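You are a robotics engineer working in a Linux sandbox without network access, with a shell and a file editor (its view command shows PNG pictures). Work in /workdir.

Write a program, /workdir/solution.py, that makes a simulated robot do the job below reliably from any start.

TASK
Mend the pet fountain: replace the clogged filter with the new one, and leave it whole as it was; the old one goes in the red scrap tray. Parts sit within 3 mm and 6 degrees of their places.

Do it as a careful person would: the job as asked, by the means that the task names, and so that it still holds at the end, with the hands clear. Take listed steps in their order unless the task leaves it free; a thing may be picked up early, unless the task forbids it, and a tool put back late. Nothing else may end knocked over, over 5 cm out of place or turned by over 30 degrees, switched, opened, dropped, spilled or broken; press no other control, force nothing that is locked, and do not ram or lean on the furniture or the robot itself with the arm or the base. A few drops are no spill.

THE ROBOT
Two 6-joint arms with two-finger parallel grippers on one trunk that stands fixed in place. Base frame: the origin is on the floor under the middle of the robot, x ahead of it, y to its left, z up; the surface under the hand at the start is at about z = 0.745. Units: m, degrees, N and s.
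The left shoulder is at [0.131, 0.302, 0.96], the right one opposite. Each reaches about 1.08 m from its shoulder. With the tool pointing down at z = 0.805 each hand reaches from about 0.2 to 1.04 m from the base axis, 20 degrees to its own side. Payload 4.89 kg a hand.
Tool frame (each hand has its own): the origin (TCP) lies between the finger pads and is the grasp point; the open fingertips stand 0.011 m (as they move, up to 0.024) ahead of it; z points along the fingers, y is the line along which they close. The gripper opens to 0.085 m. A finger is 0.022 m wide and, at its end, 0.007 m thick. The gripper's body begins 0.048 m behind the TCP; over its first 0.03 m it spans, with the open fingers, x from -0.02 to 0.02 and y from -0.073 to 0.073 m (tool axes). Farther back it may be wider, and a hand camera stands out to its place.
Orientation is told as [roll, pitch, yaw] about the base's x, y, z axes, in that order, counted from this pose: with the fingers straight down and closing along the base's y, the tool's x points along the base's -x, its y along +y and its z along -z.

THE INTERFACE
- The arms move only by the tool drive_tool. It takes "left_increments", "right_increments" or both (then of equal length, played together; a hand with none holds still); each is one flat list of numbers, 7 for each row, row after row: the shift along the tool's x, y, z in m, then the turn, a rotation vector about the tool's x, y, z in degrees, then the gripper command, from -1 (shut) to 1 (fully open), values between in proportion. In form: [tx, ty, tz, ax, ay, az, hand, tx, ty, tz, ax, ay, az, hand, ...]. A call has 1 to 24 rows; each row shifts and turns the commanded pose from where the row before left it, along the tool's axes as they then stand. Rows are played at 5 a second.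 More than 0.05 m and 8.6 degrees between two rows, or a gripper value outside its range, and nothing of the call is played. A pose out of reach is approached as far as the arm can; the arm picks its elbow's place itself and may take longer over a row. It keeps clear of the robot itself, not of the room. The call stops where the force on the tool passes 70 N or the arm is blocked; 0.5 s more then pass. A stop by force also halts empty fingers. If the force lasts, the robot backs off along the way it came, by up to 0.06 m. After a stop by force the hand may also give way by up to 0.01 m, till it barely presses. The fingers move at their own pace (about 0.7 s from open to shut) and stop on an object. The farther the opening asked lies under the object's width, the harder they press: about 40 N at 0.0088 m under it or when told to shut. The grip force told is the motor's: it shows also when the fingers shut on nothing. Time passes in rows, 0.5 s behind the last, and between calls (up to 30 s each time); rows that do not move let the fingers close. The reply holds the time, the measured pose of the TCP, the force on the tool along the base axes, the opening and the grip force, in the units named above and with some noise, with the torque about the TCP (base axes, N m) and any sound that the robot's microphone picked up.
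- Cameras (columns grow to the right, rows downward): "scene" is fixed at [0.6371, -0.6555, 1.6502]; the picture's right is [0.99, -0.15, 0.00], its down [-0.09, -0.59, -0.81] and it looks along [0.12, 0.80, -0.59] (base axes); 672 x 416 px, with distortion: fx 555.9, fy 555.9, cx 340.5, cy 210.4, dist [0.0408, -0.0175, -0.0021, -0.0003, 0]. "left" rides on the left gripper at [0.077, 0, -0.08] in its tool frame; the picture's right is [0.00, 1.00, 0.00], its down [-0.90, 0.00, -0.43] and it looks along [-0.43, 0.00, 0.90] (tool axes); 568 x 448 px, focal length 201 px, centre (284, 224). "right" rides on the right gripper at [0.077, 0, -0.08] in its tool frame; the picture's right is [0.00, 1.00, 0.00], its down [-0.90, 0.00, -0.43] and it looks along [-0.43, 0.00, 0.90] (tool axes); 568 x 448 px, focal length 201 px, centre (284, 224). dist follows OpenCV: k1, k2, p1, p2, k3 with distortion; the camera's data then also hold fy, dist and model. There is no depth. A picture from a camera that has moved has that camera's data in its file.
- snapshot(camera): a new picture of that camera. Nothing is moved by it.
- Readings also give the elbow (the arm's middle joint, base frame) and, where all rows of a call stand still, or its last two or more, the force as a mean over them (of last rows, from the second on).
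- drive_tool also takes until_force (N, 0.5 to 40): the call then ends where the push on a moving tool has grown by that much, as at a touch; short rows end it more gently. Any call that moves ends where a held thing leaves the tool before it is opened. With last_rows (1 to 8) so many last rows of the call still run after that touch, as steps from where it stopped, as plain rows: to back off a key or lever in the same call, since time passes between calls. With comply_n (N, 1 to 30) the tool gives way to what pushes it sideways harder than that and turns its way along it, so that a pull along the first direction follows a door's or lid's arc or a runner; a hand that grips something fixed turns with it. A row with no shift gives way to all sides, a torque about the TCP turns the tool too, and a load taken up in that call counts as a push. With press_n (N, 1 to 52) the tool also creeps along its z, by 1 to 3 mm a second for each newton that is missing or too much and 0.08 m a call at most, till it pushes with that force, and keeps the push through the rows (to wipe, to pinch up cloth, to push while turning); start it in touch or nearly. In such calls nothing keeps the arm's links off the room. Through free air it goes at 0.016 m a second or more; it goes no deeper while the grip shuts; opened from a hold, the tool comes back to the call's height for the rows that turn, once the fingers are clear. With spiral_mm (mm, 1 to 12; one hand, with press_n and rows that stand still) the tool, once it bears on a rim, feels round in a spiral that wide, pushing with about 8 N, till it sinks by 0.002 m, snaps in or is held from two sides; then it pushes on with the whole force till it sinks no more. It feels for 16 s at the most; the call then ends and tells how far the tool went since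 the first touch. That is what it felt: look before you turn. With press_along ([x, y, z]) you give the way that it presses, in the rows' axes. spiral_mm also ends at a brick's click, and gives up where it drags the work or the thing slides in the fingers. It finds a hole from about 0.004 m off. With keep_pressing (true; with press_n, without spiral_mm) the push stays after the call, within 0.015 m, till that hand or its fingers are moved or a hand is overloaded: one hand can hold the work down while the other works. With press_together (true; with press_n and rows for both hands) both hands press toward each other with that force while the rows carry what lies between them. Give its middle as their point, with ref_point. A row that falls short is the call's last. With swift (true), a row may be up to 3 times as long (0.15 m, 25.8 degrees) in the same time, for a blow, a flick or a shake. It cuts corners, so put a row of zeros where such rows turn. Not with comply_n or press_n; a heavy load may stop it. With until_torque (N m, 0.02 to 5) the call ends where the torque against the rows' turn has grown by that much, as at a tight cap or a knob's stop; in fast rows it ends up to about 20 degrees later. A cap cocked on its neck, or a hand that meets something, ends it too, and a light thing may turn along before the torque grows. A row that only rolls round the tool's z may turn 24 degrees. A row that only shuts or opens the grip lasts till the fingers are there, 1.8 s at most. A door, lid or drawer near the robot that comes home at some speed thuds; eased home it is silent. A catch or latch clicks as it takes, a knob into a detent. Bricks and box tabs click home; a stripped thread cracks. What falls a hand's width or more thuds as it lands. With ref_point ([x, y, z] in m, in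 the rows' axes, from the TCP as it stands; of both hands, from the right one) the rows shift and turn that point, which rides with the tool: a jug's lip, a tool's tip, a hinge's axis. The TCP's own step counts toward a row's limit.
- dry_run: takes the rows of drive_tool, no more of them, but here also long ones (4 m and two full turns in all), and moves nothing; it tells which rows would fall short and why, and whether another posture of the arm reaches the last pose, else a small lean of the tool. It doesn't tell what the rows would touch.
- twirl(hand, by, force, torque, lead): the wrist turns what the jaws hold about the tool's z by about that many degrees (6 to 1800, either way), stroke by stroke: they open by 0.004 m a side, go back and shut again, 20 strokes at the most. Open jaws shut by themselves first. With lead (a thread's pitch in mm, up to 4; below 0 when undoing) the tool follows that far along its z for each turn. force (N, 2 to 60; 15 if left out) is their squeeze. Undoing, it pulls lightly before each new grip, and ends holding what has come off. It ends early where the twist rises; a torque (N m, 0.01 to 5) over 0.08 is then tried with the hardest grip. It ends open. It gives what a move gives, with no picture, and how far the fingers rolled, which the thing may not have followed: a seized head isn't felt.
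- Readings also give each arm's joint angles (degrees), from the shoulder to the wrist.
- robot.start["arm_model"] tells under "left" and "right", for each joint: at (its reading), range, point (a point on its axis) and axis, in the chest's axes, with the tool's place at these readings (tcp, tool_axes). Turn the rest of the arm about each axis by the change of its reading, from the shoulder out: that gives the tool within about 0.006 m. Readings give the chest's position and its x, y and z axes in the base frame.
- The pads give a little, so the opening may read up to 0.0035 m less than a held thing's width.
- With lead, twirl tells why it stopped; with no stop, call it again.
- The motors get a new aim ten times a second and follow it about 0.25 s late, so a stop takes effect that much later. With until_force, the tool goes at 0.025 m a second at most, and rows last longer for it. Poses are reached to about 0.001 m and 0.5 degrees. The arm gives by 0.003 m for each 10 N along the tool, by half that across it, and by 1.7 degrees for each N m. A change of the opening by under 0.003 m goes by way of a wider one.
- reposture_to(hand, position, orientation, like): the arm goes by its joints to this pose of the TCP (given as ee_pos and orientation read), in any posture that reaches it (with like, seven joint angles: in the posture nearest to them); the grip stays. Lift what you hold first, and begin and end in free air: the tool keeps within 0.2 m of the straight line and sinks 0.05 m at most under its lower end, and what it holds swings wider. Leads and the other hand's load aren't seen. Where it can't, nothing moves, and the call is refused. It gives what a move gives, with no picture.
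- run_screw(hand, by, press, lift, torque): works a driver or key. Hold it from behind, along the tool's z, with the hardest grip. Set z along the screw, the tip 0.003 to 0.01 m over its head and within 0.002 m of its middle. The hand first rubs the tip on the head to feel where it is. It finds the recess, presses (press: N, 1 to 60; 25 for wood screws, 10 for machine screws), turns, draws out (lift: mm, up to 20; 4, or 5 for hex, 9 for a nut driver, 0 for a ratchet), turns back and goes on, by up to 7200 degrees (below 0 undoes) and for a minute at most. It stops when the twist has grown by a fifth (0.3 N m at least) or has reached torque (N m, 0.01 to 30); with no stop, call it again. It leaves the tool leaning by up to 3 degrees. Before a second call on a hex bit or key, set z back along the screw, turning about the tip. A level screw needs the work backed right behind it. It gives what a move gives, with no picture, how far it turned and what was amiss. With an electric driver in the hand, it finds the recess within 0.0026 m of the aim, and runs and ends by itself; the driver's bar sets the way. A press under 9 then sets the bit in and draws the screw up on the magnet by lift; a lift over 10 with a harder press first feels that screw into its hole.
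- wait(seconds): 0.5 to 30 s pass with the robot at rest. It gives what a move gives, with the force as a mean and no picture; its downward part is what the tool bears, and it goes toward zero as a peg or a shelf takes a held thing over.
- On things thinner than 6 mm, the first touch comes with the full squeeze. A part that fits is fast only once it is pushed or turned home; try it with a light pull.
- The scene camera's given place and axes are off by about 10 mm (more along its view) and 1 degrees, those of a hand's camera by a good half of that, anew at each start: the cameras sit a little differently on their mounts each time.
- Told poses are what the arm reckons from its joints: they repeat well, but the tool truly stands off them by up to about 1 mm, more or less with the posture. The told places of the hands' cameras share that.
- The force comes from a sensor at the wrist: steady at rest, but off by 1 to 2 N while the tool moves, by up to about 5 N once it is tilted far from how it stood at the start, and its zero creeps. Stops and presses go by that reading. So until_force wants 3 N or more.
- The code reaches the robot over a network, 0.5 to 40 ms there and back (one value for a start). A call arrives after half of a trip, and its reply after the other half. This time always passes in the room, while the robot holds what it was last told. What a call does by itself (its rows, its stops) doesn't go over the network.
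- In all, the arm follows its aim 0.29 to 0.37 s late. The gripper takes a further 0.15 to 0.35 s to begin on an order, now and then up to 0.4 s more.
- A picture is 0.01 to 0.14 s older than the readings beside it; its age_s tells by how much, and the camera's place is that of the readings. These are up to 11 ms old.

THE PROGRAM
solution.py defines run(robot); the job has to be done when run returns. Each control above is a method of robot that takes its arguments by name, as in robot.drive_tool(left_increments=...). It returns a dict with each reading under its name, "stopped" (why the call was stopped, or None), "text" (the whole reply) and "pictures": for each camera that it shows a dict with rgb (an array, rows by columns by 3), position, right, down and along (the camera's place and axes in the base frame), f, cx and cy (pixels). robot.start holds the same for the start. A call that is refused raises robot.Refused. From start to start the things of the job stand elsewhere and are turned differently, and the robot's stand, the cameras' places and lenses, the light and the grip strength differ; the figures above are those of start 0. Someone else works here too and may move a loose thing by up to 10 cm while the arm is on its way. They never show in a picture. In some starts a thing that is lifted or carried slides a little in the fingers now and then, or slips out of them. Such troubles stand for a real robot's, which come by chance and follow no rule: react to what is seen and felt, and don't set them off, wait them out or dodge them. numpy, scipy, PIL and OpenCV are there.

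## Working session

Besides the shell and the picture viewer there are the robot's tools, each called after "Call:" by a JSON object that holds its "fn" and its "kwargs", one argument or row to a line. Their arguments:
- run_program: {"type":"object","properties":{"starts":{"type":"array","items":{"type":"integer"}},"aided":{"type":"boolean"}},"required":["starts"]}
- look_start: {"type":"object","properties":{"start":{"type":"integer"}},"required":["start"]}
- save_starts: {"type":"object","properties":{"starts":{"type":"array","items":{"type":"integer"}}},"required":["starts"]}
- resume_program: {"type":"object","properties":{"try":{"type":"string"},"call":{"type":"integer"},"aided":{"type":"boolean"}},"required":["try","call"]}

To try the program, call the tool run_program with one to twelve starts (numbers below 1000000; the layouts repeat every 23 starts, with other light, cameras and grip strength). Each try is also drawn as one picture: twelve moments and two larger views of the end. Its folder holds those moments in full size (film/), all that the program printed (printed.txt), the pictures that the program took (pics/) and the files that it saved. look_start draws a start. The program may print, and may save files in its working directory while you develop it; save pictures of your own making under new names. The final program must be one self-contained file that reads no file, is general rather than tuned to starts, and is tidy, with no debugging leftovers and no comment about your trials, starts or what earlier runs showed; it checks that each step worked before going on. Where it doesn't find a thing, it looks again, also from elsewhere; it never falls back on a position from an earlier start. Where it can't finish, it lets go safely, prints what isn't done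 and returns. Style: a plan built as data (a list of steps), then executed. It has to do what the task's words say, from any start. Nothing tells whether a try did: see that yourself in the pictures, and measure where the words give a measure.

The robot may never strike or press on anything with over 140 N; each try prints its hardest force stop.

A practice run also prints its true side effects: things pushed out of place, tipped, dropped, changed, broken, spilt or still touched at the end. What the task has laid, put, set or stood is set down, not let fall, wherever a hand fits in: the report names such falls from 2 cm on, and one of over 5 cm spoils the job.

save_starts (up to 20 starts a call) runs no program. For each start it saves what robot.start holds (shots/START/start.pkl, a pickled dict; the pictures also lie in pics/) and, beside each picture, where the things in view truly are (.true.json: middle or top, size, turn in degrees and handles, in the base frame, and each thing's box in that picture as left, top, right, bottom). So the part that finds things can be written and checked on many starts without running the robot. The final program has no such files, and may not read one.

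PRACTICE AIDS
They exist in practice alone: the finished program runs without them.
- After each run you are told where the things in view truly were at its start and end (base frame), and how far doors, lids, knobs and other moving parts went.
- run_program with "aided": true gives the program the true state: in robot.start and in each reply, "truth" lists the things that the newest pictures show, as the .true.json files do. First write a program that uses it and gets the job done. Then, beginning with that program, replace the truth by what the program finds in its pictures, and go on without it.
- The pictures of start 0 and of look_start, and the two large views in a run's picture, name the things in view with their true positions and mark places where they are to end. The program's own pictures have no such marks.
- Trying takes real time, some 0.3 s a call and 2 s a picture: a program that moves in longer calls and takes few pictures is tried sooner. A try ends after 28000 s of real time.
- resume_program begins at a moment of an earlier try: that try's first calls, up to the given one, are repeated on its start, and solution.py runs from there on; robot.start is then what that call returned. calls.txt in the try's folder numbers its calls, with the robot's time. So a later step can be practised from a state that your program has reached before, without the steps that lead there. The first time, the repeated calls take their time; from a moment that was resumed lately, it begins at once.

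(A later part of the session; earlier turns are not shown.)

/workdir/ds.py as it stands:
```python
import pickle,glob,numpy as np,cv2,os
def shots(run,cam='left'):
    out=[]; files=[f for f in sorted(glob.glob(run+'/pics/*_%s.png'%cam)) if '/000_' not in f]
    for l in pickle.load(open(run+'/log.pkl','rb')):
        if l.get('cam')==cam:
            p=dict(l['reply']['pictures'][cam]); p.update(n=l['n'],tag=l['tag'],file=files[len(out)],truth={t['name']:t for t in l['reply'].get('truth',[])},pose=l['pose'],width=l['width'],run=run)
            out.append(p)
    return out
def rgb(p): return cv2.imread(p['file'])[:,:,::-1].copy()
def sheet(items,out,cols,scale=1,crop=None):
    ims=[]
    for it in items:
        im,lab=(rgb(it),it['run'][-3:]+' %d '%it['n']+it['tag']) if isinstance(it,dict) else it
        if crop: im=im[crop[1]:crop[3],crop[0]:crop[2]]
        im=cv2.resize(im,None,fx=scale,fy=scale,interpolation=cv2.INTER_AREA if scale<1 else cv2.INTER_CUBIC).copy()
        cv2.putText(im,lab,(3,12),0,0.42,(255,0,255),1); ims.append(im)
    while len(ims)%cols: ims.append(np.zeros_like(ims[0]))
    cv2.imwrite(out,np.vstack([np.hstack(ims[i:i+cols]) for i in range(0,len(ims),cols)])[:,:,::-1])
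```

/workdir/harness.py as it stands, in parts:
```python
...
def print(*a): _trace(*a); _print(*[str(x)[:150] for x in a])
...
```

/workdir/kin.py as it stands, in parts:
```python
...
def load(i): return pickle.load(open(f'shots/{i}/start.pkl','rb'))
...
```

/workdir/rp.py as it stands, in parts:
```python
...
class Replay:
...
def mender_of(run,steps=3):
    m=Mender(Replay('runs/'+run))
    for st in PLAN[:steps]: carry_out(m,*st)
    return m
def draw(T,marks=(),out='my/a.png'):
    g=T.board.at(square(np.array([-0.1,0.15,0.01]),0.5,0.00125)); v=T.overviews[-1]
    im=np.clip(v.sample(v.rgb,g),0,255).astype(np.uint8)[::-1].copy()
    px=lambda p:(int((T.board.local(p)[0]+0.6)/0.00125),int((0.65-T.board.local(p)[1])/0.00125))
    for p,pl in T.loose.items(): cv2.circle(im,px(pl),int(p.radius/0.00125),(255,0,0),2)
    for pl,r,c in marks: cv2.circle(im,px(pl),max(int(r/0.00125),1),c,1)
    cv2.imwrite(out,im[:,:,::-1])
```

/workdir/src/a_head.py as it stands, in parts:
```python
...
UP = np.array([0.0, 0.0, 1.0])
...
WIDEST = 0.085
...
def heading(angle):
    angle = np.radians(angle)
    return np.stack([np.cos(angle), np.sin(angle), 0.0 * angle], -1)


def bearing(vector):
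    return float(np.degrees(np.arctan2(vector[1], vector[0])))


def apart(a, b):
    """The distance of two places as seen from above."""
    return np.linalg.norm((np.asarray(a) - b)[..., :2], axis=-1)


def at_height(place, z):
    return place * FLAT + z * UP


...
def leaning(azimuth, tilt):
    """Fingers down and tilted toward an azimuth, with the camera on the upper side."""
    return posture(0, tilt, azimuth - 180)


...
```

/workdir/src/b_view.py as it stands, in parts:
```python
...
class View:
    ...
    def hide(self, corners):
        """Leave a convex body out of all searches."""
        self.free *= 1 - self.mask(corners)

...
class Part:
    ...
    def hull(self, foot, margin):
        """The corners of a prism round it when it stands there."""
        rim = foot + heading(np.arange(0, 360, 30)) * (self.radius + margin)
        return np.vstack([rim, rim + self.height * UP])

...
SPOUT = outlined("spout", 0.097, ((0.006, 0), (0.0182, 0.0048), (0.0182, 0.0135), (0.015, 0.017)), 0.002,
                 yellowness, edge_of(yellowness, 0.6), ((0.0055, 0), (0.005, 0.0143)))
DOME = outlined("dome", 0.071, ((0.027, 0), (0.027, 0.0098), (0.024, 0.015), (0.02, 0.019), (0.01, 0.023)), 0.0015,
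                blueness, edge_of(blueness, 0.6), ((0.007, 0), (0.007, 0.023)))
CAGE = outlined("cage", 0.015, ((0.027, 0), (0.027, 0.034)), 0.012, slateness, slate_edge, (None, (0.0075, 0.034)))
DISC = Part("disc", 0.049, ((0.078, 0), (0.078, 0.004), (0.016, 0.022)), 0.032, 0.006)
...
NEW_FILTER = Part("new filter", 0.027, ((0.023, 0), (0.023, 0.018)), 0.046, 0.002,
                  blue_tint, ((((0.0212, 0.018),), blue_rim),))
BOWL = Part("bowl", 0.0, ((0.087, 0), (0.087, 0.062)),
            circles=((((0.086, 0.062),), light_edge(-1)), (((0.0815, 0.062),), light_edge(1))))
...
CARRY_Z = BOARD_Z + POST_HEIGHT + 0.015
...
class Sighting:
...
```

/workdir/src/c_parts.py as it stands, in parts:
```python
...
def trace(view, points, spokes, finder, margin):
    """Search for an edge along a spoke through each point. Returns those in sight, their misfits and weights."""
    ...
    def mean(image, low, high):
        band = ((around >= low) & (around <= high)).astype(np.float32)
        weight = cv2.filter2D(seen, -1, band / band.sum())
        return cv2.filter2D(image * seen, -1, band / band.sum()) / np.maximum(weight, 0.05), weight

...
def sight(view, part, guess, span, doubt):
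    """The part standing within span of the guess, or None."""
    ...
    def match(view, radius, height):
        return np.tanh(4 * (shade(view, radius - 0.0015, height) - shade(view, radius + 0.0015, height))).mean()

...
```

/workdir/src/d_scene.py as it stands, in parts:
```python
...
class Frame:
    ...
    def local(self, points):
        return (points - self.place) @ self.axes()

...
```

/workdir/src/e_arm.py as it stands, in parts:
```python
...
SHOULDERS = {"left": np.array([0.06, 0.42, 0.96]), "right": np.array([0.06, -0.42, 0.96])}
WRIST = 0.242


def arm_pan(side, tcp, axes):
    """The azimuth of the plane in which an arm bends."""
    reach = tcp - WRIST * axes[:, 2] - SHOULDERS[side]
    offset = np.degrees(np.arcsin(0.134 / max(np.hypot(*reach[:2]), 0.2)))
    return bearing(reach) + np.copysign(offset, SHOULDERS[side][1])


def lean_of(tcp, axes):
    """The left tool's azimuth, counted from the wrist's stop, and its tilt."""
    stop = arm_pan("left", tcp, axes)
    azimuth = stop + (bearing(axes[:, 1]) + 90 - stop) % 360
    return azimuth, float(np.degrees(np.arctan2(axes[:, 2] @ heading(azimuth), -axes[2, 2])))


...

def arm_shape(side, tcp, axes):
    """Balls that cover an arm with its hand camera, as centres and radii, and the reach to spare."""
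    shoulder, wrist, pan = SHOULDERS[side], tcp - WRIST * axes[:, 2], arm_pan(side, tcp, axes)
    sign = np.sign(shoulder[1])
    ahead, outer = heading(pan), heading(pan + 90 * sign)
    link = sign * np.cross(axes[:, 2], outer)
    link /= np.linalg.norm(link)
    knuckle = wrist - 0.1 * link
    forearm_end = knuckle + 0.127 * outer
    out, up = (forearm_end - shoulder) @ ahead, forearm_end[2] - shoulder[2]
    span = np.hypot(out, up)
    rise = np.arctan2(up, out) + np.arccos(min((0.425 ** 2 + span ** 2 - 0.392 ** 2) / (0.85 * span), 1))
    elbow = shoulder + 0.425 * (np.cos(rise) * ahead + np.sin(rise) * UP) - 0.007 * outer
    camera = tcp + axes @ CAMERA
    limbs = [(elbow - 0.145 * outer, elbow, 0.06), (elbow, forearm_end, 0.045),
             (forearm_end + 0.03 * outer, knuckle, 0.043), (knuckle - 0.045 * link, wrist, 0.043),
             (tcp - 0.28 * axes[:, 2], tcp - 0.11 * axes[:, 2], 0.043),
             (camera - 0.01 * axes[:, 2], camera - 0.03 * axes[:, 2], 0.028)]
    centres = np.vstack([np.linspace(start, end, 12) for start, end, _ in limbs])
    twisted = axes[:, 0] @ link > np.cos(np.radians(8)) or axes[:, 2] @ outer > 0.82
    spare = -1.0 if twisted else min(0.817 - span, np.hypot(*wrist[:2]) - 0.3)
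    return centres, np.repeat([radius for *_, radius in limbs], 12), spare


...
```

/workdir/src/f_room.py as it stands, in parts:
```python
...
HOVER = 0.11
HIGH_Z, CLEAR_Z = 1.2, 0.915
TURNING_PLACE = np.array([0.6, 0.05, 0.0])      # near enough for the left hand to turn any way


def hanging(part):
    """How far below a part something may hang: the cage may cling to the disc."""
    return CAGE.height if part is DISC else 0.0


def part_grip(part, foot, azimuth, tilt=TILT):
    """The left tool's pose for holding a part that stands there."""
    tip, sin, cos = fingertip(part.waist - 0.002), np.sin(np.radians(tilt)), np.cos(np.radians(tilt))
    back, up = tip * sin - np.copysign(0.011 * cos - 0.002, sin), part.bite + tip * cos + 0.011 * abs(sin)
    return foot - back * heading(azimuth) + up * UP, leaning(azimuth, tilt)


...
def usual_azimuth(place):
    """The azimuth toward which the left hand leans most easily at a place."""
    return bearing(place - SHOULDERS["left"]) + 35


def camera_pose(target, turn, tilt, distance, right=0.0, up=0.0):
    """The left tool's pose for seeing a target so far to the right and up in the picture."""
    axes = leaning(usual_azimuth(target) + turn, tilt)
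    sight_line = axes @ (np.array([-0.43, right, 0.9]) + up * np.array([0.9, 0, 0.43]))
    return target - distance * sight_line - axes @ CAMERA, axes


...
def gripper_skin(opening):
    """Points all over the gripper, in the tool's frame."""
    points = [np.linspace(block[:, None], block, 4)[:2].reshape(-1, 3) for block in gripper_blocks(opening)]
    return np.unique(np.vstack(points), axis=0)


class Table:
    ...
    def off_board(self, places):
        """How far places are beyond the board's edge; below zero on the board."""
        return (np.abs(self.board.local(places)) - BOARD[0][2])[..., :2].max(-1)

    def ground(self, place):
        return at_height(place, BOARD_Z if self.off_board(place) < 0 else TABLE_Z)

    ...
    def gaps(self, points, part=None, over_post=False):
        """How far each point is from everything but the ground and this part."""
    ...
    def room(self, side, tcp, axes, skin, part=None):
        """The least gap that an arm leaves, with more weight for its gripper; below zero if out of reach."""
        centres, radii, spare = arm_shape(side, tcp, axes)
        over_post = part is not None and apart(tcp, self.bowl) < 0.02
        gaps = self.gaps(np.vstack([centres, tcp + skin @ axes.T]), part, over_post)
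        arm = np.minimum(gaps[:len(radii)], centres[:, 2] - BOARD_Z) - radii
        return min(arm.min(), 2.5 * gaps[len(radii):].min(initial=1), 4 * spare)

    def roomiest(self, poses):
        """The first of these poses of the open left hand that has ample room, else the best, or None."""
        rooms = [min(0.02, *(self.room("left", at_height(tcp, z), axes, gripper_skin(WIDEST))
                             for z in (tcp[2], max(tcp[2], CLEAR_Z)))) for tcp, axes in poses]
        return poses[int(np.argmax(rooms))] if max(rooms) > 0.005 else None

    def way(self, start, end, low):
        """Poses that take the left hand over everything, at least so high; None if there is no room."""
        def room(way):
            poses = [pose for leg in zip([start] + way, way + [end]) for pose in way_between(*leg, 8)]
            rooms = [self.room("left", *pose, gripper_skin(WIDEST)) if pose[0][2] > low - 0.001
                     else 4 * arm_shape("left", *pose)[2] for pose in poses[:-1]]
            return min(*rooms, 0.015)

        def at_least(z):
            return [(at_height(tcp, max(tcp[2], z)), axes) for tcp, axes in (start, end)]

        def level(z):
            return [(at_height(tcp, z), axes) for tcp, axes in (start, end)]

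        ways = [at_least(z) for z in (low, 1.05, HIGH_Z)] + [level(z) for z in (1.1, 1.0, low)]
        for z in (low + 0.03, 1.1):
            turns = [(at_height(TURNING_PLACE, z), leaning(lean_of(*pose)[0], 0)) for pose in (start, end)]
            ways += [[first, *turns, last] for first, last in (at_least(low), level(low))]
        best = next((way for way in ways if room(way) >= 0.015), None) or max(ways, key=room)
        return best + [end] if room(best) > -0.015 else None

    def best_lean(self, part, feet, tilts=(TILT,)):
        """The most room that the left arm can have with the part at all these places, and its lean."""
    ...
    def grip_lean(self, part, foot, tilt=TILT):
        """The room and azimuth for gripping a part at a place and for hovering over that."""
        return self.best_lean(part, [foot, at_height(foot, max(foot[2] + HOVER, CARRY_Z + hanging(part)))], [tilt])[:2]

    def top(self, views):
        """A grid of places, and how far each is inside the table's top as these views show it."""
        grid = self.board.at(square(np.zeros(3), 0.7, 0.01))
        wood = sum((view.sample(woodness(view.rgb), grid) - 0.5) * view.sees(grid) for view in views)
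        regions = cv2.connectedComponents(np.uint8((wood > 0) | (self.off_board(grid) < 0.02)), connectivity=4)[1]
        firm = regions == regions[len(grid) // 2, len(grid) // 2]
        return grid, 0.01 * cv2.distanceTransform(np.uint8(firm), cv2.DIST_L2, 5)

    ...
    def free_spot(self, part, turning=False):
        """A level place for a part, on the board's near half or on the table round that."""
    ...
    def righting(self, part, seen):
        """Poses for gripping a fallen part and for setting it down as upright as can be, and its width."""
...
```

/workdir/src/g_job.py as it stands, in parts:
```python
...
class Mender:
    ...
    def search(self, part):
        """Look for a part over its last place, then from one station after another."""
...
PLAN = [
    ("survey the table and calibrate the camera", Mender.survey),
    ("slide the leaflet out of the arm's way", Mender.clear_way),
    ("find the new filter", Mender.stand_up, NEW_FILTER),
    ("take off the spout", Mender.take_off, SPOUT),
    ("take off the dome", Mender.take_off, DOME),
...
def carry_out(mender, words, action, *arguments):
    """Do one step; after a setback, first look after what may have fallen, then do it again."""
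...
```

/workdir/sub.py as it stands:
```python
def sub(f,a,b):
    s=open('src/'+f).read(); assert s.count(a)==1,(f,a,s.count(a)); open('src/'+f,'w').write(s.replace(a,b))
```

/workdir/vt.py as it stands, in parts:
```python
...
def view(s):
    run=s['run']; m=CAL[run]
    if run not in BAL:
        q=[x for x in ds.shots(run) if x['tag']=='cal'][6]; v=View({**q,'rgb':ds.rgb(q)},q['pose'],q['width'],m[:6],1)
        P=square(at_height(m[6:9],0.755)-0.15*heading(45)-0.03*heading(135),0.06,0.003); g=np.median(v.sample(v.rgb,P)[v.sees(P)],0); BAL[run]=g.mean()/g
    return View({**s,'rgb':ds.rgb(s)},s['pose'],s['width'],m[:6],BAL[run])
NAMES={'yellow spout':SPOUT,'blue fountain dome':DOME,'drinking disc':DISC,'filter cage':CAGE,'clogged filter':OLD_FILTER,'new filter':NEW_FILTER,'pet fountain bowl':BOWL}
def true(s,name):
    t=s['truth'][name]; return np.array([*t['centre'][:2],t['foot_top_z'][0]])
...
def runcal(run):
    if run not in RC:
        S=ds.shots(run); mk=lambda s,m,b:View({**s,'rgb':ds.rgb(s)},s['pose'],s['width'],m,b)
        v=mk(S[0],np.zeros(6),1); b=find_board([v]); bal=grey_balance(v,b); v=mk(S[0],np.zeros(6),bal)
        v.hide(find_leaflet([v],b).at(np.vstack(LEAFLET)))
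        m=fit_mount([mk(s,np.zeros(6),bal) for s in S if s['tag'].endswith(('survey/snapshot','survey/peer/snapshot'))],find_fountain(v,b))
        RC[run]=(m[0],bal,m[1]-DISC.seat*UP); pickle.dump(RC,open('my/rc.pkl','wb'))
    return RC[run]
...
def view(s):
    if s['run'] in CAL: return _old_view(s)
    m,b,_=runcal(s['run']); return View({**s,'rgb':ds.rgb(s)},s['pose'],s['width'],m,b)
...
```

```bash
cd /workdir && cat > g20.py <<'E'
import re,sys,glob,numpy as np
np.set_printoptions(suppress=True,precision=1,linewidth=220,sign=' ',floatmode='fixed')
def vec(s): return np.array([float(x) for x in re.findall(r'-?\d+\.\d*',s)])
for r in [r for p in sys.argv[1:] for r in sorted(glob.glob('runs/%s*'%p))]:
    tag='';bowl=None;out=[];b0=None;bs=[]
    L=open(r+'/trace.txt').read().split('\n')
    for i,l in enumerate(L):
        m=re.match(r'\s*\d+\s+[\d.]+ [lr] (\S+)',l)
        if m:
            tag=m.group(1)
            if 'spiral_mm' in l:
                w=re.search(r'first touch: (\[.*?\])',l); out.append('SP(%s)%s'%(re.search(r'push_home\((\w+)',tag).group(1),(vec(w.group(1))[:2]*1000) if w else ''))
            continue
        m=re.match(r'\s*sight (\w+).*-> \(array\((\[.*?\])\)',l)
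        if m:
            p=vec(m.group(2))
            if m.group(1)=='bowl': bowl=p
            elif 'descend' in tag and tag.startswith(('take_off','scrap')) and np.linalg.norm((p-bowl)[:2])<0.005:
                b=(p-bowl)[:2]*1000; bs.append(b); out.append('%s%s'%(m.group(1)[:2],b))
    print(r[-7:],'mean',np.mean(bs,0),*out)
E
python g20.py 030 031 032 | sed 's/  */ /g'
```

```text
start78 mean [-0.2 -0.1] sp[-0.1 -0.4] do[-0.2 0.0] di[-0.1 0.2] cl[-0.2 -0.1]
start79 mean [-0.2 -0.0] sp[-0.4 -0.2] do[ 0.0 0.4] di[-0.8 0.3] ca[ 0.3 -0.4] cl[-0.2 -0.1]
start80 mean [ 0.3 -0.5] sp[-0.2 -0.5] do[ 0.6 -0.3] di[ 0.4 -0.4] cl[ 0.3 -0.7]
start81 mean [ 0.1 -0.5] sp[-0.1 -0.2] do[ 0.6 -0.4] di[ 0.1 -0.8] cl[-0.3 -0.6]
start82 mean [-0.3 -0.2] sp[-0.6 0.1] do[ 0.0 -0.4] di[-0.4 -0.3] cl[-0.1 -0.3] SP(new)[-1.9 -1.0]
start83 mean [-0.6 0.1] sp[-1.4 0.0] do[-0.2 0.2] di[ 0.1 0.2] cl[-0.9 0.1] SP(spout)[-1.0 -0.1]
start84 mean [ 0.0 0.2] sp[-0.2 0.0] do[ 0.1 0.2] di[ 0.3 0.4] cl[ 0.0 0.1]
start85 mean [-0.4 0.3] sp[-0.3 0.2] do[-0.4 0.9] di[-0.9 0.4] cl[-0.1 -0.3]
start86 mean [-0.4 0.4] sp[-0.4 0.3] do[-0.1 0.1] di[-0.5 0.8] cl[-0.7 0.4] SP(cage)[-0.7 2.4] SP(disc)[-0.3 1.5] SP(spout)[-0.7 0.2]
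start87 mean [-0.6 0.3] sp[-0.8 0.7] do[-0.5 0.4] di[-0.4 0.3] cl[-0.7 -0.2] SP(disc)[-1.6 -0.5] SP(spout)[-0.8 0.1] SP(spout)[-1.3 -0.1]
start88 mean [ 0.2 -0.1] sp[ 0.2 -0.3] do[ 0.4 -0.1] di[ 0.1 0.1] cl[ 0.0 -0.2] SP(disc)[-1.7 -0.7]
start89 mean [ 0.1 -0.1] sp[ 0.0 0.0] do[ 0.3 0.1] di[ 0.0 -0.4] cl[-0.1 -0.2]
tart100 mean [-0.1 -0.5] sp[-0.4 -0.7] do[-0.2 -0.5] di[ 0.3 -0.6] cl[-0.1 -0.2]
tart101 mean [-0.1 -0.3] sp[-0.2 -0.4] do[ 0.2 0.0] di[-0.1 0.0] cl[-0.3 -0.6]
start90 mean [ 0.0 -0.6] sp[ 0.1 -0.6] do[ 0.0 -0.5] di[ 0.1 -0.6] cl[-0.1 -0.8]
start91 mean [-0.6 0.1] sp[-1.0 0.6] do[-0.4 0.7] di[-0.9 -0.1] ca[-0.1 -0.5] cl[-0.6 -0.3] SP(disc)[-0.4 -0.2]
start92 mean [-0.5 -0.2] sp[-1.0 -0.4] do[-0.2 -0.5] di[-0.5 -0.1] cl[-0.2 0.2]
start93 mean [ 0.0 -0.6] sp[-0.2 -0.6] do[-0.1 -0.6] di[ 0.5 -0.5] cl[ 0.0 -0.6]
start94 mean [-0.2 -0.1] sp[-0.6 -0.1] do[ 0.0 -0.3] di[-0.3 0.0] ca[-0.6 0.0] cl[ 0.3 -0.1]
start95 mean [-0.2 -0.3] sp[-0.3 -0.6] do[ 0.2 0.2] di[-0.6 -0.3] cl[ 0.0 -0.6]
start96 mean [ 0.1 0.5] sp[ 0.1 0.4] do[ 0.2 0.6] di[ 0.1 0.5] cl[-0.1 0.4]
start97 mean [-0.5 0.1] sp[-0.8 0.5] do[-0.3 0.0] di[-0.3 -0.3] cl[-0.6 0.1] SP(cage)[-1.8 -0.4]
start98 mean [ 0.1 -0.2] sp[ 0.1 -0.3] do[ 0.2 0.1] di[ 0.5 -0.5] cl[-0.2 -0.1]
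start99 mean [ 0.0 -0.4] sp[-0.1 -0.4] do[ 0.5 -0.3] di[ 0.0 -0.1] ca[-0.3 -0.8] cl[-0.1 -0.6]
tart102 mean [-0.3 -0.1] sp[-0.3 0.4] do[ 0.1 -0.2] di[-0.6 0.2] ca[-0.4 -0.5] cl[-0.1 -0.4]
tart103 mean [-0.0 0.0] sp[-0.5 0.0] do[ 0.1 -0.4] do[-0.1 0.0] di[ 0.3 0.4] cl[ 0.0 0.2]
tart104 mean [ 0.0 -0.2] sp[ 0.2 0.1] do[ 0.3 -0.4] di[-0.3 0.0] cl[-0.1 -0.5] SP(cage)[-2.8 2.4]
tart105 mean [-0.1 0.2] sp[-0.4 0.9] do[ 0.0 0.7] di[ 0.0 0.3] ca[-0.2 0.0] cl[ 0.2 -0.8]
tart106 mean [ 0.3 -0.5] sp[ 0.2 -0.9] do[ 0.5 -0.2] di[ 0.3 0.0] cl[ 0.3 -0.8] SP(dome)[-1.3 0.2]
tart107 mean [-0.2 0.4] sp[-0.5 0.3] do[ 0.0 0.6] di[ 0.1 0.3] cl[-0.5 0.3]
tart108 mean [-0.2 -0.2] sp[-0.3 -0.1] do[ 0.0 -0.1] di[-0.1 -0.2] cl[-0.4 -0.2]
tart109 mean [ 0.0 -0.1] sp[-0.3 0.2] do[ 0.4 0.0] di[-0.1 -0.1] cl[ 0.1 -0.5]
tart110 mean [-0.1 -0.5] sp[-0.4 -0.4] do[-0.3 -0.2] di[ 0.0 -0.4] cl[ 0.2 -0.8]
tart111 mean [ 0.0 -0.6] sp[ 0.1 -1.5] do[-0.2 -0.9] di[-0.1 0.1] cl[ 0.3 -0.1] SP(new)[-1.5 1.3] SP(disc)[-0.2 0.8] SP(dome)[ 0.7 0.2]
tart112 mean [ 0.2 -0.3] sp[-0.2 -0.2] do[ 0.4 -0.7] di[ 0.0 -0.3] cl[ 0.5 -0.2]
tart113 mean [-0.2 -0.4] sp[-0.7 -0.5] do[-0.3 -0.3] di[ 0.6 -0.4] cl[-0.5 -0.4]
```

```bash
cd /workdir && cat > g21.py <<'E'
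from vt import *
import glob
from multiprocessing import Pool
N={'new':'new filter','cage':'filter cage','disc':'drinking disc','dome':'blue fountain dome','spout':'yellow spout'}
def one(run):
    out=[]
    try:
        for s in ds.shots(run):
            t=s['tag']
            if not t.endswith(')/snapshot') or not t.split('/')[-2].startswith('slide_on'): continue
            k=t.split('/')[-2][9:-1]; part=NAMES[N[k]]
            if N[k] not in s['truth'] or 'pet fountain bowl' not in s['truth']: continue
            tp,tb=true(s,N[k]),true(s,'pet fountain bowl'); v=view(s)
            a=sight(v,part,tp,0.015,0.002)
            if not a: continue
            v.hide(part.hull(a.place,0.001)); b=sight(v,BOWL,at_height(tb,runcal(run)[2][2]),0.01,0.0005)
            if not b: continue
            out.append((run,k,apart(tp,tb)<0.01,(a.place-tp)*1000,(b.place-tb)*1000,b.quality,bearing(s['pose'][1][:,2]),tb))
    except Exception as e: print(run,e)
    return out
if __name__=='__main__':
    R=[r for p in sys.argv[1:] for r in sorted(glob.glob('runs/%s*'%p))]
    for r in R:
        try: runcal(r)
        except Exception as e: print(r,e)
    with Pool(2) as P: O=sum(P.map(one,R),[])
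    pickle.dump(O,open('my/g21.pkl','wb'))
    for k in N:
        for over in (True,False):
            o=[x for x in O if x[1]==k and x[2]==over]
            if o:
                a,b=np.array([x[3] for x in o]),np.array([x[4] for x in o])
                print(k,over,len(o),'part',a.mean(0).round(2),a.std(0).round(2),'bowl',b.mean(0).round(2),b.std(0).round(2),'diff',(a-b).mean(0).round(2),(a-b).std(0).round(2),'az',np.mean([x[6] for x in o]).round())
E
timeout 570 python g21.py 026 027 028 029
```

```text
new True 58 part [-0.15 -0.13  0.13] [0.65 0.75 1.25] bowl [0.01 0.14 0.13] [0.57 0.71 0.85] diff [-0.16 -0.27 -0.  ] [0.52 0.39 1.07] az 26.0
new False 12 part [-0.07 -0.2  -0.19] [0.52 0.74 0.82] bowl [0.01 0.11 0.01] [0.42 0.69 0.96] diff [-0.09 -0.3  -0.2 ] [0.39 0.34 0.34] az 26.0
cage True 17 part [-0.11 -0.19 -0.93] [0.59 0.89 0.95] bowl [-0.08 -0.05  0.18] [0.45 0.84 1.15] diff [-0.03 -0.15 -1.11] [0.47 0.44 0.53] az 23.0
cage False 8 part [-0.21 -0.35 -1.13] [0.41 0.59 0.89] bowl [-0.11 -0.15  0.27] [0.36 0.78 1.22] diff [-0.1 -0.2 -1.4] [0.3  0.42 0.7 ] az 25.0
disc False 31 part [ 0.02 -0.06  0.62] [0.65 0.86 1.14] bowl [0.07 0.31 0.03] [0.76 0.7  0.78] diff [-0.05 -0.37  0.59] [0.75 0.64 0.71] az 27.0
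dome True 44 part [-0.09 -0.1   0.44] [0.56 0.81 0.79] bowl [-0.13 -0.06 -0.03] [0.6  0.75 0.73] diff [ 0.04 -0.04  0.48] [0.47 0.42 0.59] az 29.0
dome False 11 part [ 0.13 -0.06  0.54] [0.47 0.75 0.74] bowl [ 0.1  -0.07 -0.1 ] [0.36 0.77 0.85] diff [0.03 0.01 0.64] [0.44 0.41 0.5 ] az 30.0
spout True 33 part [-0.28 -0.13  0.1 ] [0.64 0.75 0.66] bowl [ 0.02  0.12 -0.09] [0.58 0.65 0.66] diff [-0.3  -0.25  0.2 ] [0.49 0.48 0.59] az 33.0
spout False 11 part [-0.21 -0.13  0.43] [0.29 0.73 0.47] bowl [ 0.17 -0.11 -0.05] [0.42 0.77 0.9 ] diff [-0.38 -0.02  0.48] [0.34 0.51 0.49] az 33.0
```

```bash
cd /workdir && cat > g22.py <<'E'
from rp import *
import copy as cp
m=Mender(Replay('runs/032_start107'))
for st in PLAN[:11]: carry_out(m,*st)
T=m.table
pickle.dump(dict(board=(T.board.place,T.board.yaw),depth=T.depth),open('my/t107.pkl','wb'))
foot=np.array([1.0011,0.1475,0.755]); T.loose[DOME]=foot
print({p.name:v for p,v in T.loose.items()},T.bowl,T.tray,T.leaflet)
for tilt in (0,10,20,30,40,50):
    print(tilt,T.grip_lean(DOME,foot,tilt),usual_azimuth(foot))
g,d,w=T.righting(DOME,Sighting(foot,1.0))
print(g[0],lean_of(*g),d[0],lean_of(*d))
start=part_grip(DOME,foot+HOVER*UP,T.grip_lean(DOME,foot)[1]); print(start[0],lean_of(*start))
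end=(g[0]+0.06*UP,g[1])
for z in (0,0.06,0.1,0.14,0.16,0.2): print(z,T.room('left',g[0]+z*UP,g[1],gripper_skin(WIDEST)),arm_shape('left',g[0]+z*UP,g[1])[2])
print(T.way(start,end,CLEAR_Z))
draw(T)
E
timeout 570 python g22.py
```

```text
Again: take off the spout, as it slipped out of the fingers.
{'spout': array([0.8528256 , 0.08018742, 0.755     ]), 'dome': array([1.0011, 0.1475, 0.755 ]), 'clogged filter': array([1.0682792 , 0.4002111 , 0.75927732])} [0.88314381 0.23398505 0.75470257] Frame(place=array([1.08249801, 0.4140935 , 0.745     ]), yaw=45.135431958103204) Frame(place=array([0.68578068, 0.63949032, 0.745     ]), yaw=44.426158940610456)
0 (np.float64(-0.25191607125807636), np.float64(163.851374306375)) 18.851374306375003
10 (np.float64(-0.13894478491035978), np.float64(0.8513743063750034)) 18.851374306375003
20 (np.float64(0.012015299096786385), np.float64(0.8513743063750034)) 18.851374306375003
30 (np.float64(0.0), np.float64(18.851374306375003)) 18.851374306375003
40 (np.float64(0.0), np.float64(18.851374306375003)) 18.851374306375003
50 (np.float64(0.0), np.float64(18.851374306375003)) 18.851374306375003
[0.99705696 0.14983425 0.78016667] (np.float64(330.0), 19.999999999999996) [ 0.61538282 -0.03870985  0.77016667] (np.float64(-19.427470312554007), 20.0)
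[0.99825813 0.1465297  0.89023716] (np.float64(18.85137430637498), 29.999999999999996)
0 0.02575199463399626 0.026694821758679987
0.06 0.08128292942467846 0.023211945530783873
0.1 0.07356080867181358 0.018390202167953396
0.14 0.04643331785626659 0.011608329464066647
0.16 0.029988734160868447 0.007497183540217112
0.2 -0.008517525987956631 -0.002129381496989158
None
```

```bash
cd /workdir && cat > g23.py <<'E'
from rp import *
from multiprocessing import Pool
def one(run):
    m=mender_of(run,3); T=m.table
    T.loose={p.name:v for p,v in T.loose.items()}
    for v in T.overviews: v.rgb=v.rgb.astype(np.float16)
    return run,T
if __name__=='__main__':
    R=['031_start%d'%i for i in range(90,102)]+['032_start%d'%i for i in range(102,113)]
    with Pool(2) as P: O=dict(P.map(one,R))
    pickle.dump(O,open('my/tables.pkl','wb'))
    for r,T in O.items(): print(r,T.bowl.round(3),T.leaflet.place.round(2),round(T.depth,2),T.loose)
E
timeout 570 python g23.py; cp -r src src_bak_0630
```

```text
031_start90 [0.885 0.234 0.755] [0.69 0.64 0.74] 0.6 {'new filter': array([0.66035932, 0.05193901, 0.755     ])}
031_start91 [0.886 0.233 0.755] [0.69 0.64 0.74] 0.6 {'new filter': array([ 0.76619874, -0.0169526 ,  0.755     ])}
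031_start92 [0.745 0.444 0.755] [0.59 0.77 0.74] 0.6 {'new filter': array([0.50828502, 0.1720787 , 0.745     ])}
031_start93 [0.885 0.233 0.755] [0.68 0.64 0.74] 0.6 {'new filter': array([0.71723839, 0.04525121, 0.755     ])}
031_start94 [0.884 0.235 0.755] [0.69 0.64 0.74] 0.6 {'new filter': array([0.69500463, 0.11192112, 0.755     ])}
031_start95 [0.884 0.233 0.756] [0.68 0.64 0.74] 0.6 {'new filter': array([0.66706821, 0.0240145 , 0.755     ])}
031_start96 [0.882 0.234 0.752] [0.69 0.64 0.74] 0.59 {'new filter': array([0.70085451, 0.06139052, 0.755     ])}
031_start97 [0.883 0.234 0.755] [0.68 0.64 0.74] 0.6 {'new filter': array([ 0.77729334, -0.07268012,  0.755     ])}
031_start98 [0.884 0.234 0.756] [0.69 0.65 0.74] 0.6 {'new filter': array([0.76572094, 0.06364609, 0.755     ])}
031_start99 [0.885 0.234 0.755] [0.68 0.64 0.74] 0.6 {'new filter': array([0.70347003, 0.04230976, 0.755     ])}
031_start100 [0.919 0.199 0.754] [0.73 0.62 0.74] 0.6 {'new filter': array([ 0.78957313, -0.12754103,  0.755     ])}
031_start101 [0.885 0.233 0.755] [0.69 0.64 0.74] 0.6 {'new filter': array([0.7654568 , 0.02068803, 0.755     ])}
032_start102 [0.885 0.232 0.755] [0.69 0.64 0.74] 0.6 {'new filter': array([ 0.82815136, -0.02798922,  0.755     ])}
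032_start103 [0.884 0.235 0.754] [0.69 0.64 0.74] 0.6 {'new filter': array([0.66700814, 0.02176202, 0.755     ])}
032_start104 [0.886 0.233 0.755] [0.69 0.64 0.74] 0.6 {'new filter': array([ 0.72903063, -0.06640315,  0.755     ])}
032_start105 [0.884 0.234 0.753] [0.69 0.64 0.74] 0.6 {'new filter': array([0.70915132, 0.12132251, 0.755     ])}
032_start106 [0.921 0.197 0.755] [0.74 0.62 0.74] 0.6 {'new filter': array([ 0.81574546, -0.02485374,  0.755     ])}
032_start107 [0.882 0.233 0.755] [0.69 0.64 0.74] 0.6 {'new filter': array([ 0.8246124 , -0.02301961,  0.755     ])}
032_start108 [0.884 0.234 0.755] [0.69 0.64 0.74] 0.6 {'new filter': array([ 0.64207104, -0.02503064,  0.745     ])}
032_start109 [0.886 0.233 0.754] [0.68 0.64 0.74] 0.6 {'new filter': array([0.76239085, 0.03879511, 0.755     ])}
032_start110 [0.885 0.235 0.756] [0.69 0.64 0.74] 0.6 {'new filter': array([0.67212033, 0.09282303, 0.755     ])}
032_start111 [0.85  0.34  0.757] [0.58 0.68 0.74] 0.6 {'new filter': array([0.63668115, 0.09064758, 0.755     ])}
032_start112 [0.885 0.233 0.756] [0.69 0.64 0.74] 0.6 {'new filter': array([ 0.76379465, -0.04826358,  0.755     ])}
```

```bash
cd /workdir && cat > g24.py <<'E'
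from vt import *
from multiprocessing import Pool
import collections
TB=pickle.load(open('my/tables.pkl','rb'))
def fresh(run):
    T=copy(TB[run]); T.loose={NEW_FILTER:TB[run].loose['new filter']}
    for v in T.overviews: v.rgb=v.rgb.astype(np.float32)
    for p in (SPOUT,DOME,DISC,CAGE): T.loose[p]=T.free_spot(p)
    return T
def plan_pick(T,part,foot):
    seat=T.seat(part); start=part_grip(part,at_height(seat,CARRY_Z+hanging(part)),T.grip_lean(part,seat)[1])
    room,az=T.grip_lean(part,foot)
    hover=part_grip(part,foot+HOVER*UP,az)
    if arm_shape('left',*hover)[2]<0: return 'hover out of reach'
    if T.room('left',*hover,gripper_skin(WIDEST))<=0: return 'hover hits'
    if not T.way(start,hover,CLEAR_Z): return 'no way to hover'
    if room>0:
        up=part_grip(part,at_height(foot,CARRY_Z+hanging(part)),az)
        return 'ok' if T.way(up,start,start[0][2]-0.003) else 'no way back'
    return plan_out(T,part,Sighting(foot,1.0),hover)
def plan_out(T,part,seen,start):
    try: g,d,w=T.righting(part,seen,*([start] if T.righting.__code__.co_argcount>3 else []))
    except Trouble as e: return 'no grip'
    if not T.way(start,(g[0]+0.06*UP,g[1]),CLEAR_Z): return 'no way to grip'
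    if not T.way(g,(d[0]+(hanging(part)+0.03)*UP,d[1]),CLEAR_Z+0.01+2*hanging(part)): return 'no way to down'
    return 'ok out'
def one(a):
    run,n=a; rng=np.random.default_rng(int(run[9:])); T0=fresh(run); out=[]
    grid,inland=T0.top(T0.overviews)
    for part in (NEW_FILTER,CAGE,DISC,DOME,SPOUT):
        for k in range(n):
            for _ in range(100):
                foot=T0.ground(T0.loose[part]+rng.uniform(0.04,0.1)*heading(rng.uniform(0,360)))
                i=np.unravel_index(apart(grid,foot).argmin(),inland.shape)
                off=T0.off_board(foot)
                if inland[i]>0.04 and T0.gaps(at_height(foot,0.757)[None],part)[0]>part.radius+0.003 and (off<-0.6*min(part.radius,0.035) or off>part.radius): break
            T=copy(T0); T.loose=dict(T0.loose); T.loose[part]=foot
            out.append((run,part.name,foot,plan_pick(T,part,foot)))
        T0.loose.pop(part)
    return out
if __name__=='__main__':
    with Pool(2) as P: O=sum(P.map(one,[(r,int(sys.argv[1])) for r in TB]),[])
    pickle.dump(O,open('my/g24.pkl','wb'))
    print(collections.Counter(o[3] for o in O))
    for o in O:
        if not o[3].startswith('ok'): print(o[0][9:],o[1],o[2].round(3),'from bowl %.3f'%apart(o[2],TB[o[0]].bowl),o[3])
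E
time timeout 570 python g24.py 6
```

```text
Counter({'ok': 634, 'ok out': 25, 'hover hits': 23, 'no way to grip': 4, 'no grip': 2, 'no way to down': 2})
90 disc [0.531 0.328 0.745] from bowl 0.366 no grip
90 disc [0.646 0.299 0.745] from bowl 0.247 hover hits
90 disc [0.649 0.309 0.745] from bowl 0.247 hover hits
90 disc [0.654 0.293 0.745] from bowl 0.238 hover hits
94 cage [1.    0.142 0.755] from bowl 0.148 no way to grip
96 dome [0.606 0.282 0.745] from bowl 0.280 hover hits
96 dome [0.608 0.284 0.745] from bowl 0.279 hover hits
98 disc [0.647 0.328 0.745] from bowl 0.255 hover hits
98 disc [0.636 0.306 0.745] from bowl 0.258 hover hits
98 disc [0.605 0.317 0.745] from bowl 0.291 hover hits
99 disc [0.662 0.346 0.745] from bowl 0.250 hover hits
100 cage [0.649 0.22  0.745] from bowl 0.271 hover hits
100 cage [0.634 0.228 0.745] from bowl 0.287 hover hits
101 disc [0.65  0.343 0.745] from bowl 0.260 hover hits
101 disc [0.626 0.298 0.745] from bowl 0.267 hover hits
102 spout [0.98  0.143 0.755] from bowl 0.130 no way to grip
103 disc [0.639 0.31  0.745] from bowl 0.257 hover hits
103 disc [0.638 0.323 0.745] from bowl 0.261 hover hits
103 disc [0.61  0.322 0.745] from bowl 0.288 hover hits
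104 cage [0.572 0.333 0.745] from bowl 0.329 hover hits
104 spout [0.991 0.14  0.755] from bowl 0.141 no way to down
104 spout [0.986 0.125 0.755] from bowl 0.147 no way to down
106 dome [0.603 0.267 0.745] from bowl 0.326 hover hits
106 spout [0.969 0.093 0.755] from bowl 0.115 no grip
107 spout [0.976 0.128 0.755] from bowl 0.141 no way to grip
109 disc [0.564 0.355 0.745] from bowl 0.344 hover hits
109 disc [0.664 0.346 0.745] from bowl 0.249 hover hits
109 disc [0.652 0.345 0.745] from bowl 0.259 hover hits
109 disc [0.65  0.344 0.745] from bowl 0.260 hover hits
110 cage [0.625 0.311 0.745] from bowl 0.272 hover hits
110 dome [1.003 0.15  0.755] from bowl 0.145 no way to grip
real	1m54.180s
user	3m38.143s
sys	0m1.130s
```

```bash
cd /workdir && python - <<'E'
from sub import sub
sub('e_arm.py','''def arm_shape(side, tcp, axes):''','''def drawn_in(tcp, axes, z):
    """The upright pose over the turning place in which the left wrist is turned about as in this one."""
    place = at_height(TURNING_PLACE, z)
    twist = np.clip(lean_of(tcp, axes)[0] - arm_pan("left", tcp, axes), 20, 340)
    return place, leaning(arm_pan("left", place, leaning(0, 0)) + twist, 0)


def arm_shape(side, tcp, axes):''')
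sub('e_arm.py','''WRIST = 0.242
''','''WRIST = 0.242
TURNING_PLACE = np.array([0.6, 0.05, 0.0])      # near enough for the left hand to turn any way
''')
sub('f_room.py','''TURNING_PLACE = np.array([0.6, 0.05, 0.0])      # near enough for the left hand to turn any way
''','')
sub('f_room.py','''            turns = [(at_height(TURNING_PLACE, z), leaning(lean_of(*pose)[0], 0)) for pose in (start, end)]
''','''            turns = [drawn_in(*start, z), drawn_in(*end, z)]
''')
E
sed -i "s/if T.room('left',\*hover,gripper_skin(WIDEST))<=0/if T.room('left',*hover,gripper_skin(min(part.waist+0.022,WIDEST)),part)<=0/" g24.py; time timeout 570 python g24.py 10
```

```text
Counter({'ok': 1058, 'ok out': 52, 'hover hits': 35, 'no grip': 5})
90 disc [0.629 0.337 0.745] from bowl 0.275 hover hits
90 disc [0.637 0.301 0.745] from bowl 0.256 hover hits
90 disc [0.654 0.304 0.745] from bowl 0.240 hover hits
91 cage [0.624 0.33  0.745] from bowl 0.279 hover hits
91 cage [0.585 0.334 0.745] from bowl 0.317 hover hits
91 cage [0.573 0.332 0.745] from bowl 0.329 hover hits
93 disc [0.653 0.301 0.745] from bowl 0.242 hover hits
93 disc [0.654 0.35  0.745] from bowl 0.258 hover hits
94 disc [0.623 0.326 0.745] from bowl 0.277 hover hits
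94 disc [0.622 0.315 0.745] from bowl 0.274 hover hits
94 disc [0.634 0.305 0.745] from bowl 0.260 hover hits
94 disc [0.625 0.308 0.745] from bowl 0.269 hover hits
96 dome [0.599 0.303 0.745] from bowl 0.292 hover hits
98 disc [0.568 0.351 0.745] from bowl 0.337 no grip
98 disc [0.637 0.298 0.745] from bowl 0.255 hover hits
98 disc [0.575 0.356 0.745] from bowl 0.332 hover hits
99 disc [0.654 0.358 0.745] from bowl 0.262 hover hits
99 disc [0.652 0.301 0.745] from bowl 0.242 hover hits
99 disc [0.591 0.342 0.745] from bowl 0.313 hover hits
100 cage [0.633 0.234 0.745] from bowl 0.289 hover hits
101 disc [0.658 0.305 0.745] from bowl 0.238 hover hits
101 disc [0.617 0.311 0.745] from bowl 0.279 hover hits
101 disc [0.633 0.317 0.745] from bowl 0.266 hover hits
103 disc [0.61  0.322 0.745] from bowl 0.288 hover hits
103 disc [0.664 0.352 0.745] from bowl 0.250 hover hits
103 disc [0.55  0.349 0.745] from bowl 0.354 hover hits
104 cage [0.64  0.32  0.745] from bowl 0.261 hover hits
104 spout [0.975 0.159 0.755] from bowl 0.115 no grip
104 spout [0.962 0.15  0.755] from bowl 0.112 no grip
105 cage [0.564 0.312 0.745] from bowl 0.329 hover hits
106 dome [0.659 0.225 0.745] from bowl 0.263 hover hits
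106 dome [0.624 0.273 0.745] from bowl 0.307 hover hits
106 spout [0.949 0.089 0.755] from bowl 0.112 no grip
106 spout [0.949 0.082 0.755] from bowl 0.119 no grip
107 dome [0.621 0.315 0.745] from bowl 0.274 hover hits
107 dome [0.621 0.302 0.745] from bowl 0.270 hover hits
109 disc [0.639 0.293 0.745] from bowl 0.253 hover hits
110 cage [0.652 0.34  0.745] from bowl 0.256 hover hits
112 cage [0.586 0.355 0.745] from bowl 0.323 hover hits
112 cage [0.586 0.359 0.745] from bowl 0.325 hover hits
real	3m6.234s
user	5m53.024s
sys	0m1.478s
```

```bash
cd /workdir && cat > g25.py <<'E'
from g24 import *
T=fresh('031_start90'); T.loose.pop(NEW_FILTER); T.loose.pop(CAGE)
foot=np.array([0.637,0.301,0.745]); T.loose[DISC]=foot
skin=gripper_skin(DISC.waist+0.022)
for az in usual_azimuth(foot)+np.r_[-21:15:6,15:150:10]:
    o=[]
    for f in (foot,at_height(foot,CARRY_Z+hanging(DISC))):
        tcp,axes=part_grip(DISC,f,az); c,r,sp=arm_shape('left',tcp,axes); g=T.gaps(c,DISC)-r
        o.append('arm %.3f@%d skin %.3f spare %.3f'%(g.min(),g.argmin()//12,T.gaps(tcp+skin@axes.T,DISC).min(),sp))
    print(round(az),*o,sep=' | ')
for tilt in (0,10,20,30,40): print(tilt,T.grip_lean(DISC,foot,tilt))
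O=pickle.load(open('my/g24.pkl','rb'))
draw_marks=[(o[2],0.003,{'ok':(0,160,0),'ok out':(0,0,255)}.get(o[3],(255,0,0))) for o in O if apart(TB[o[0]].bowl,T.bowl)<0.01]
import rp; T.loose={}; rp.draw(T,draw_marks)
E
python g25.py
```

```text
2 | arm -0.022@0 skin 0.075 spare -1.000 | arm -0.027@1 skin 0.159 spare -1.000
8 | arm -0.015@0 skin 0.072 spare -1.000 | arm -0.021@1 skin 0.160 spare -1.000
14 | arm -0.008@0 skin 0.070 spare 0.282 | arm -0.015@1 skin 0.162 spare 0.282
20 | arm -0.002@0 skin 0.068 spare 0.280 | arm -0.010@1 skin 0.165 spare 0.280
26 | arm 0.004@0 skin 0.066 spare 0.279 | arm -0.007@1 skin 0.168 spare 0.279
32 | arm 0.010@0 skin 0.065 spare 0.280 | arm -0.003@1 skin 0.168 spare 0.280
38 | arm 0.015@0 skin 0.064 spare 0.283 | arm 0.002@1 skin 0.169 spare 0.283
48 | arm 0.021@0 skin 0.063 spare 0.291 | arm 0.005@1 skin 0.170 spare 0.291
58 | arm 0.026@0 skin 0.063 spare 0.303 | arm 0.009@1 skin 0.170 spare 0.303
68 | arm 0.029@0 skin 0.065 spare 0.319 | arm 0.007@0 skin 0.170 spare 0.318
78 | arm 0.031@0 skin 0.067 spare 0.329 | arm 0.001@0 skin 0.169 spare 0.294
88 | arm 0.031@0 skin 0.070 spare 0.307 | arm -0.003@0 skin 0.169 spare 0.270
98 | arm 0.030@0 skin 0.074 spare 0.285 | arm -0.006@0 skin 0.170 spare 0.247
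108 | arm 0.029@0 skin 0.079 spare 0.264 | arm -0.006@0 skin 0.172 spare 0.225
118 | arm 0.027@0 skin 0.084 spare 0.245 | arm -0.005@0 skin 0.175 spare 0.206
128 | arm 0.025@0 skin 0.090 spare 0.229 | arm -0.003@0 skin 0.179 spare 0.189
138 | arm 0.022@0 skin 0.092 spare 0.216 | arm -0.000@0 skin 0.179 spare 0.176
148 | arm 0.018@0 skin 0.086 spare 0.206 | arm 0.001@0 skin 0.175 spare 0.166
158 | arm 0.013@0 skin 0.081 spare 0.200 | arm -0.005@0 skin 0.172 spare 0.159
168 | arm 0.008@0 skin 0.076 spare 0.197 | arm -0.012@0 skin 0.170 spare 0.157
0 (np.float64(-0.023768041615086773), np.float64(11.346754713546538))
10 (np.float64(-0.012642945870853059), np.float64(88.34675471354655))
20 (np.float64(-0.0007609552333140007), np.float64(78.34675471354655))
30 (np.float64(0.009154592298238971), np.float64(58.34675471354654))
40 (np.float64(0.02435416605716531), np.float64(128.34675471354655))
```

View /workdir/my/a.png

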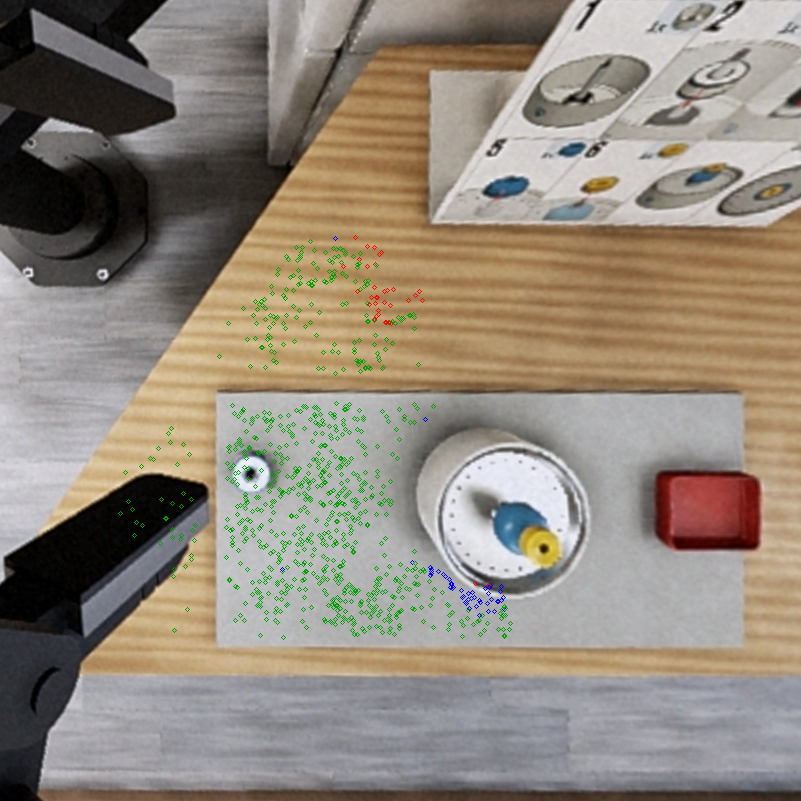

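```bash
cd /workdir && cat > g25.py <<'E'
from g24 import *
T=fresh('031_start90'); T.loose.pop(NEW_FILTER); T.loose.pop(CAGE)
foot=np.array([0.637,0.301,0.745]); T.loose[DISC]=foot
skin=gripper_skin(DISC.waist+0.022)
room,az=T.grip_lean(DISC,foot); print(room,az)
for z in np.arange(0.745,0.95,0.02):
    tcp,axes=part_grip(DISC,at_height(foot,z),az); c,r,sp=arm_shape('left',tcp,axes); g=T.gaps(c,DISC)-r
    print(round(z,3),'arm %.3f@%d skin %.3f spare %.3f'%(g.min(),g.argmin()//12,T.gaps(tcp+skin@axes.T,DISC).min(),sp),c[g.argmin()].round(3),T.board.local(c[g.argmin()]).round(3),T.room('left',tcp,axes,skin,DISC))
E
python g25.py
```

```text
0.009154592298238971 58.34675471354654
0.745 arm 0.026@0 skin 0.063 spare 0.303 [0.303 0.37  1.305] [-0.314  0.543  0.56 ] 0.026073698633375345
0.765 arm 0.016@0 skin 0.095 spare 0.303 [0.288 0.373 1.316] [-0.323  0.556  0.571] 0.01563475971603849
0.785 arm 0.006@0 skin 0.105 spare 0.303 [0.273 0.376 1.325] [-0.332  0.568  0.58 ] 0.005670458541993537
0.805 arm -0.002@0 skin 0.117 spare 0.303 [0.258 0.378 1.334] [-0.341  0.581  0.589] -0.0018162708927540738
0.825 arm -0.006@0 skin 0.131 spare 0.303 [0.243 0.381 1.342] [-0.349  0.593  0.597] -0.005923981441947064
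0.845 arm -0.006@0 skin 0.141 spare 0.303 [0.229 0.383 1.348] [-0.358  0.605  0.603] -0.006147433076004509
0.865 arm -0.003@0 skin 0.149 spare 0.303 [0.215 0.386 1.354] [-0.365  0.616  0.609] -0.002803052805997075
0.885 arm 0.003@0 skin 0.158 spare 0.303 [0.202 0.388 1.359] [-0.373  0.627  0.614] 0.003143659113358052
0.905 arm 0.010@1 skin 0.168 spare 0.303 [0.245 0.38  1.321] [-0.348  0.591  0.576] 0.009503075878283015
0.925 arm 0.008@1 skin 0.178 spare 0.303 [0.236 0.382 1.327] [-0.353  0.599  0.582] 0.008479923521779197
0.945 arm 0.009@1 skin 0.187 spare 0.303 [0.227 0.384 1.333] [-0.358  0.606  0.588] 0.009071553704813586
```

```bash
cd /workdir && python - <<'E'
from sub import sub
sub('f_room.py','''        """The room and azimuth for gripping a part at a place and for hovering over that."""
        return self.best_lean(part, [foot, at_height(foot, max(foot[2] + HOVER, CARRY_Z + hanging(part)))], [tilt])[:2]
''','''        """The room and azimuth for gripping a part at a place and for lifting it."""
        top = at_height(foot, max(foot[2] + HOVER, CARRY_Z + hanging(part)))
        return self.best_lean(part, np.linspace(foot, top, 3), [tilt])[:2]
''')
E
python - <<'E'
s=open('/workdir/g24.py').read()
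a=s.index("    hover=part_grip"); b=s.index("def plan_out")
s=s[:a]+'''    if room<=0:
        pose=T.roomiest([camera_pose(foot,more,25,0.19*farther) for farther in (1,1.25,1.5) for more in (0,20,40,60)])
        if not pose: return 'no view'
        return plan_out(T,part,Sighting(foot,1.0),pose)
    hover=part_grip(part,foot+HOVER*UP,az)
    if T.room('left',*hover,gripper_skin(min(part.waist+0.022,WIDEST)),part)<=-0.002: return 'hover hits'
    if not T.way(start,hover,CLEAR_Z): return 'no way to hover'
    up=part_grip(part,at_height(foot,CARRY_Z+hanging(part)),az)
    return 'ok' if T.way(up,start,start[0][2]-0.003) else 'no way back'
'''+s[b:]
open('/workdir/g24.py','w').write(s)
E
time timeout 570 python g24.py 10
```

```text
Counter({'ok': 1090, 'ok out': 53, 'no grip': 7})
93 spout [0.783 0.276 0.755] from bowl 0.110 no grip
98 disc [0.498 0.352 0.745] from bowl 0.404 no grip
98 disc [0.505 0.33  0.745] from bowl 0.391 no grip
98 disc [0.505 0.356 0.745] from bowl 0.399 no grip
98 disc [0.498 0.339 0.745] from bowl 0.401 no grip
106 spout [0.967 0.091 0.755] from bowl 0.116 no grip
109 disc [0.606 0.326 0.745] from bowl 0.295 no grip
real	3m39.588s
user	7m2.390s
sys	0m1.241s
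```

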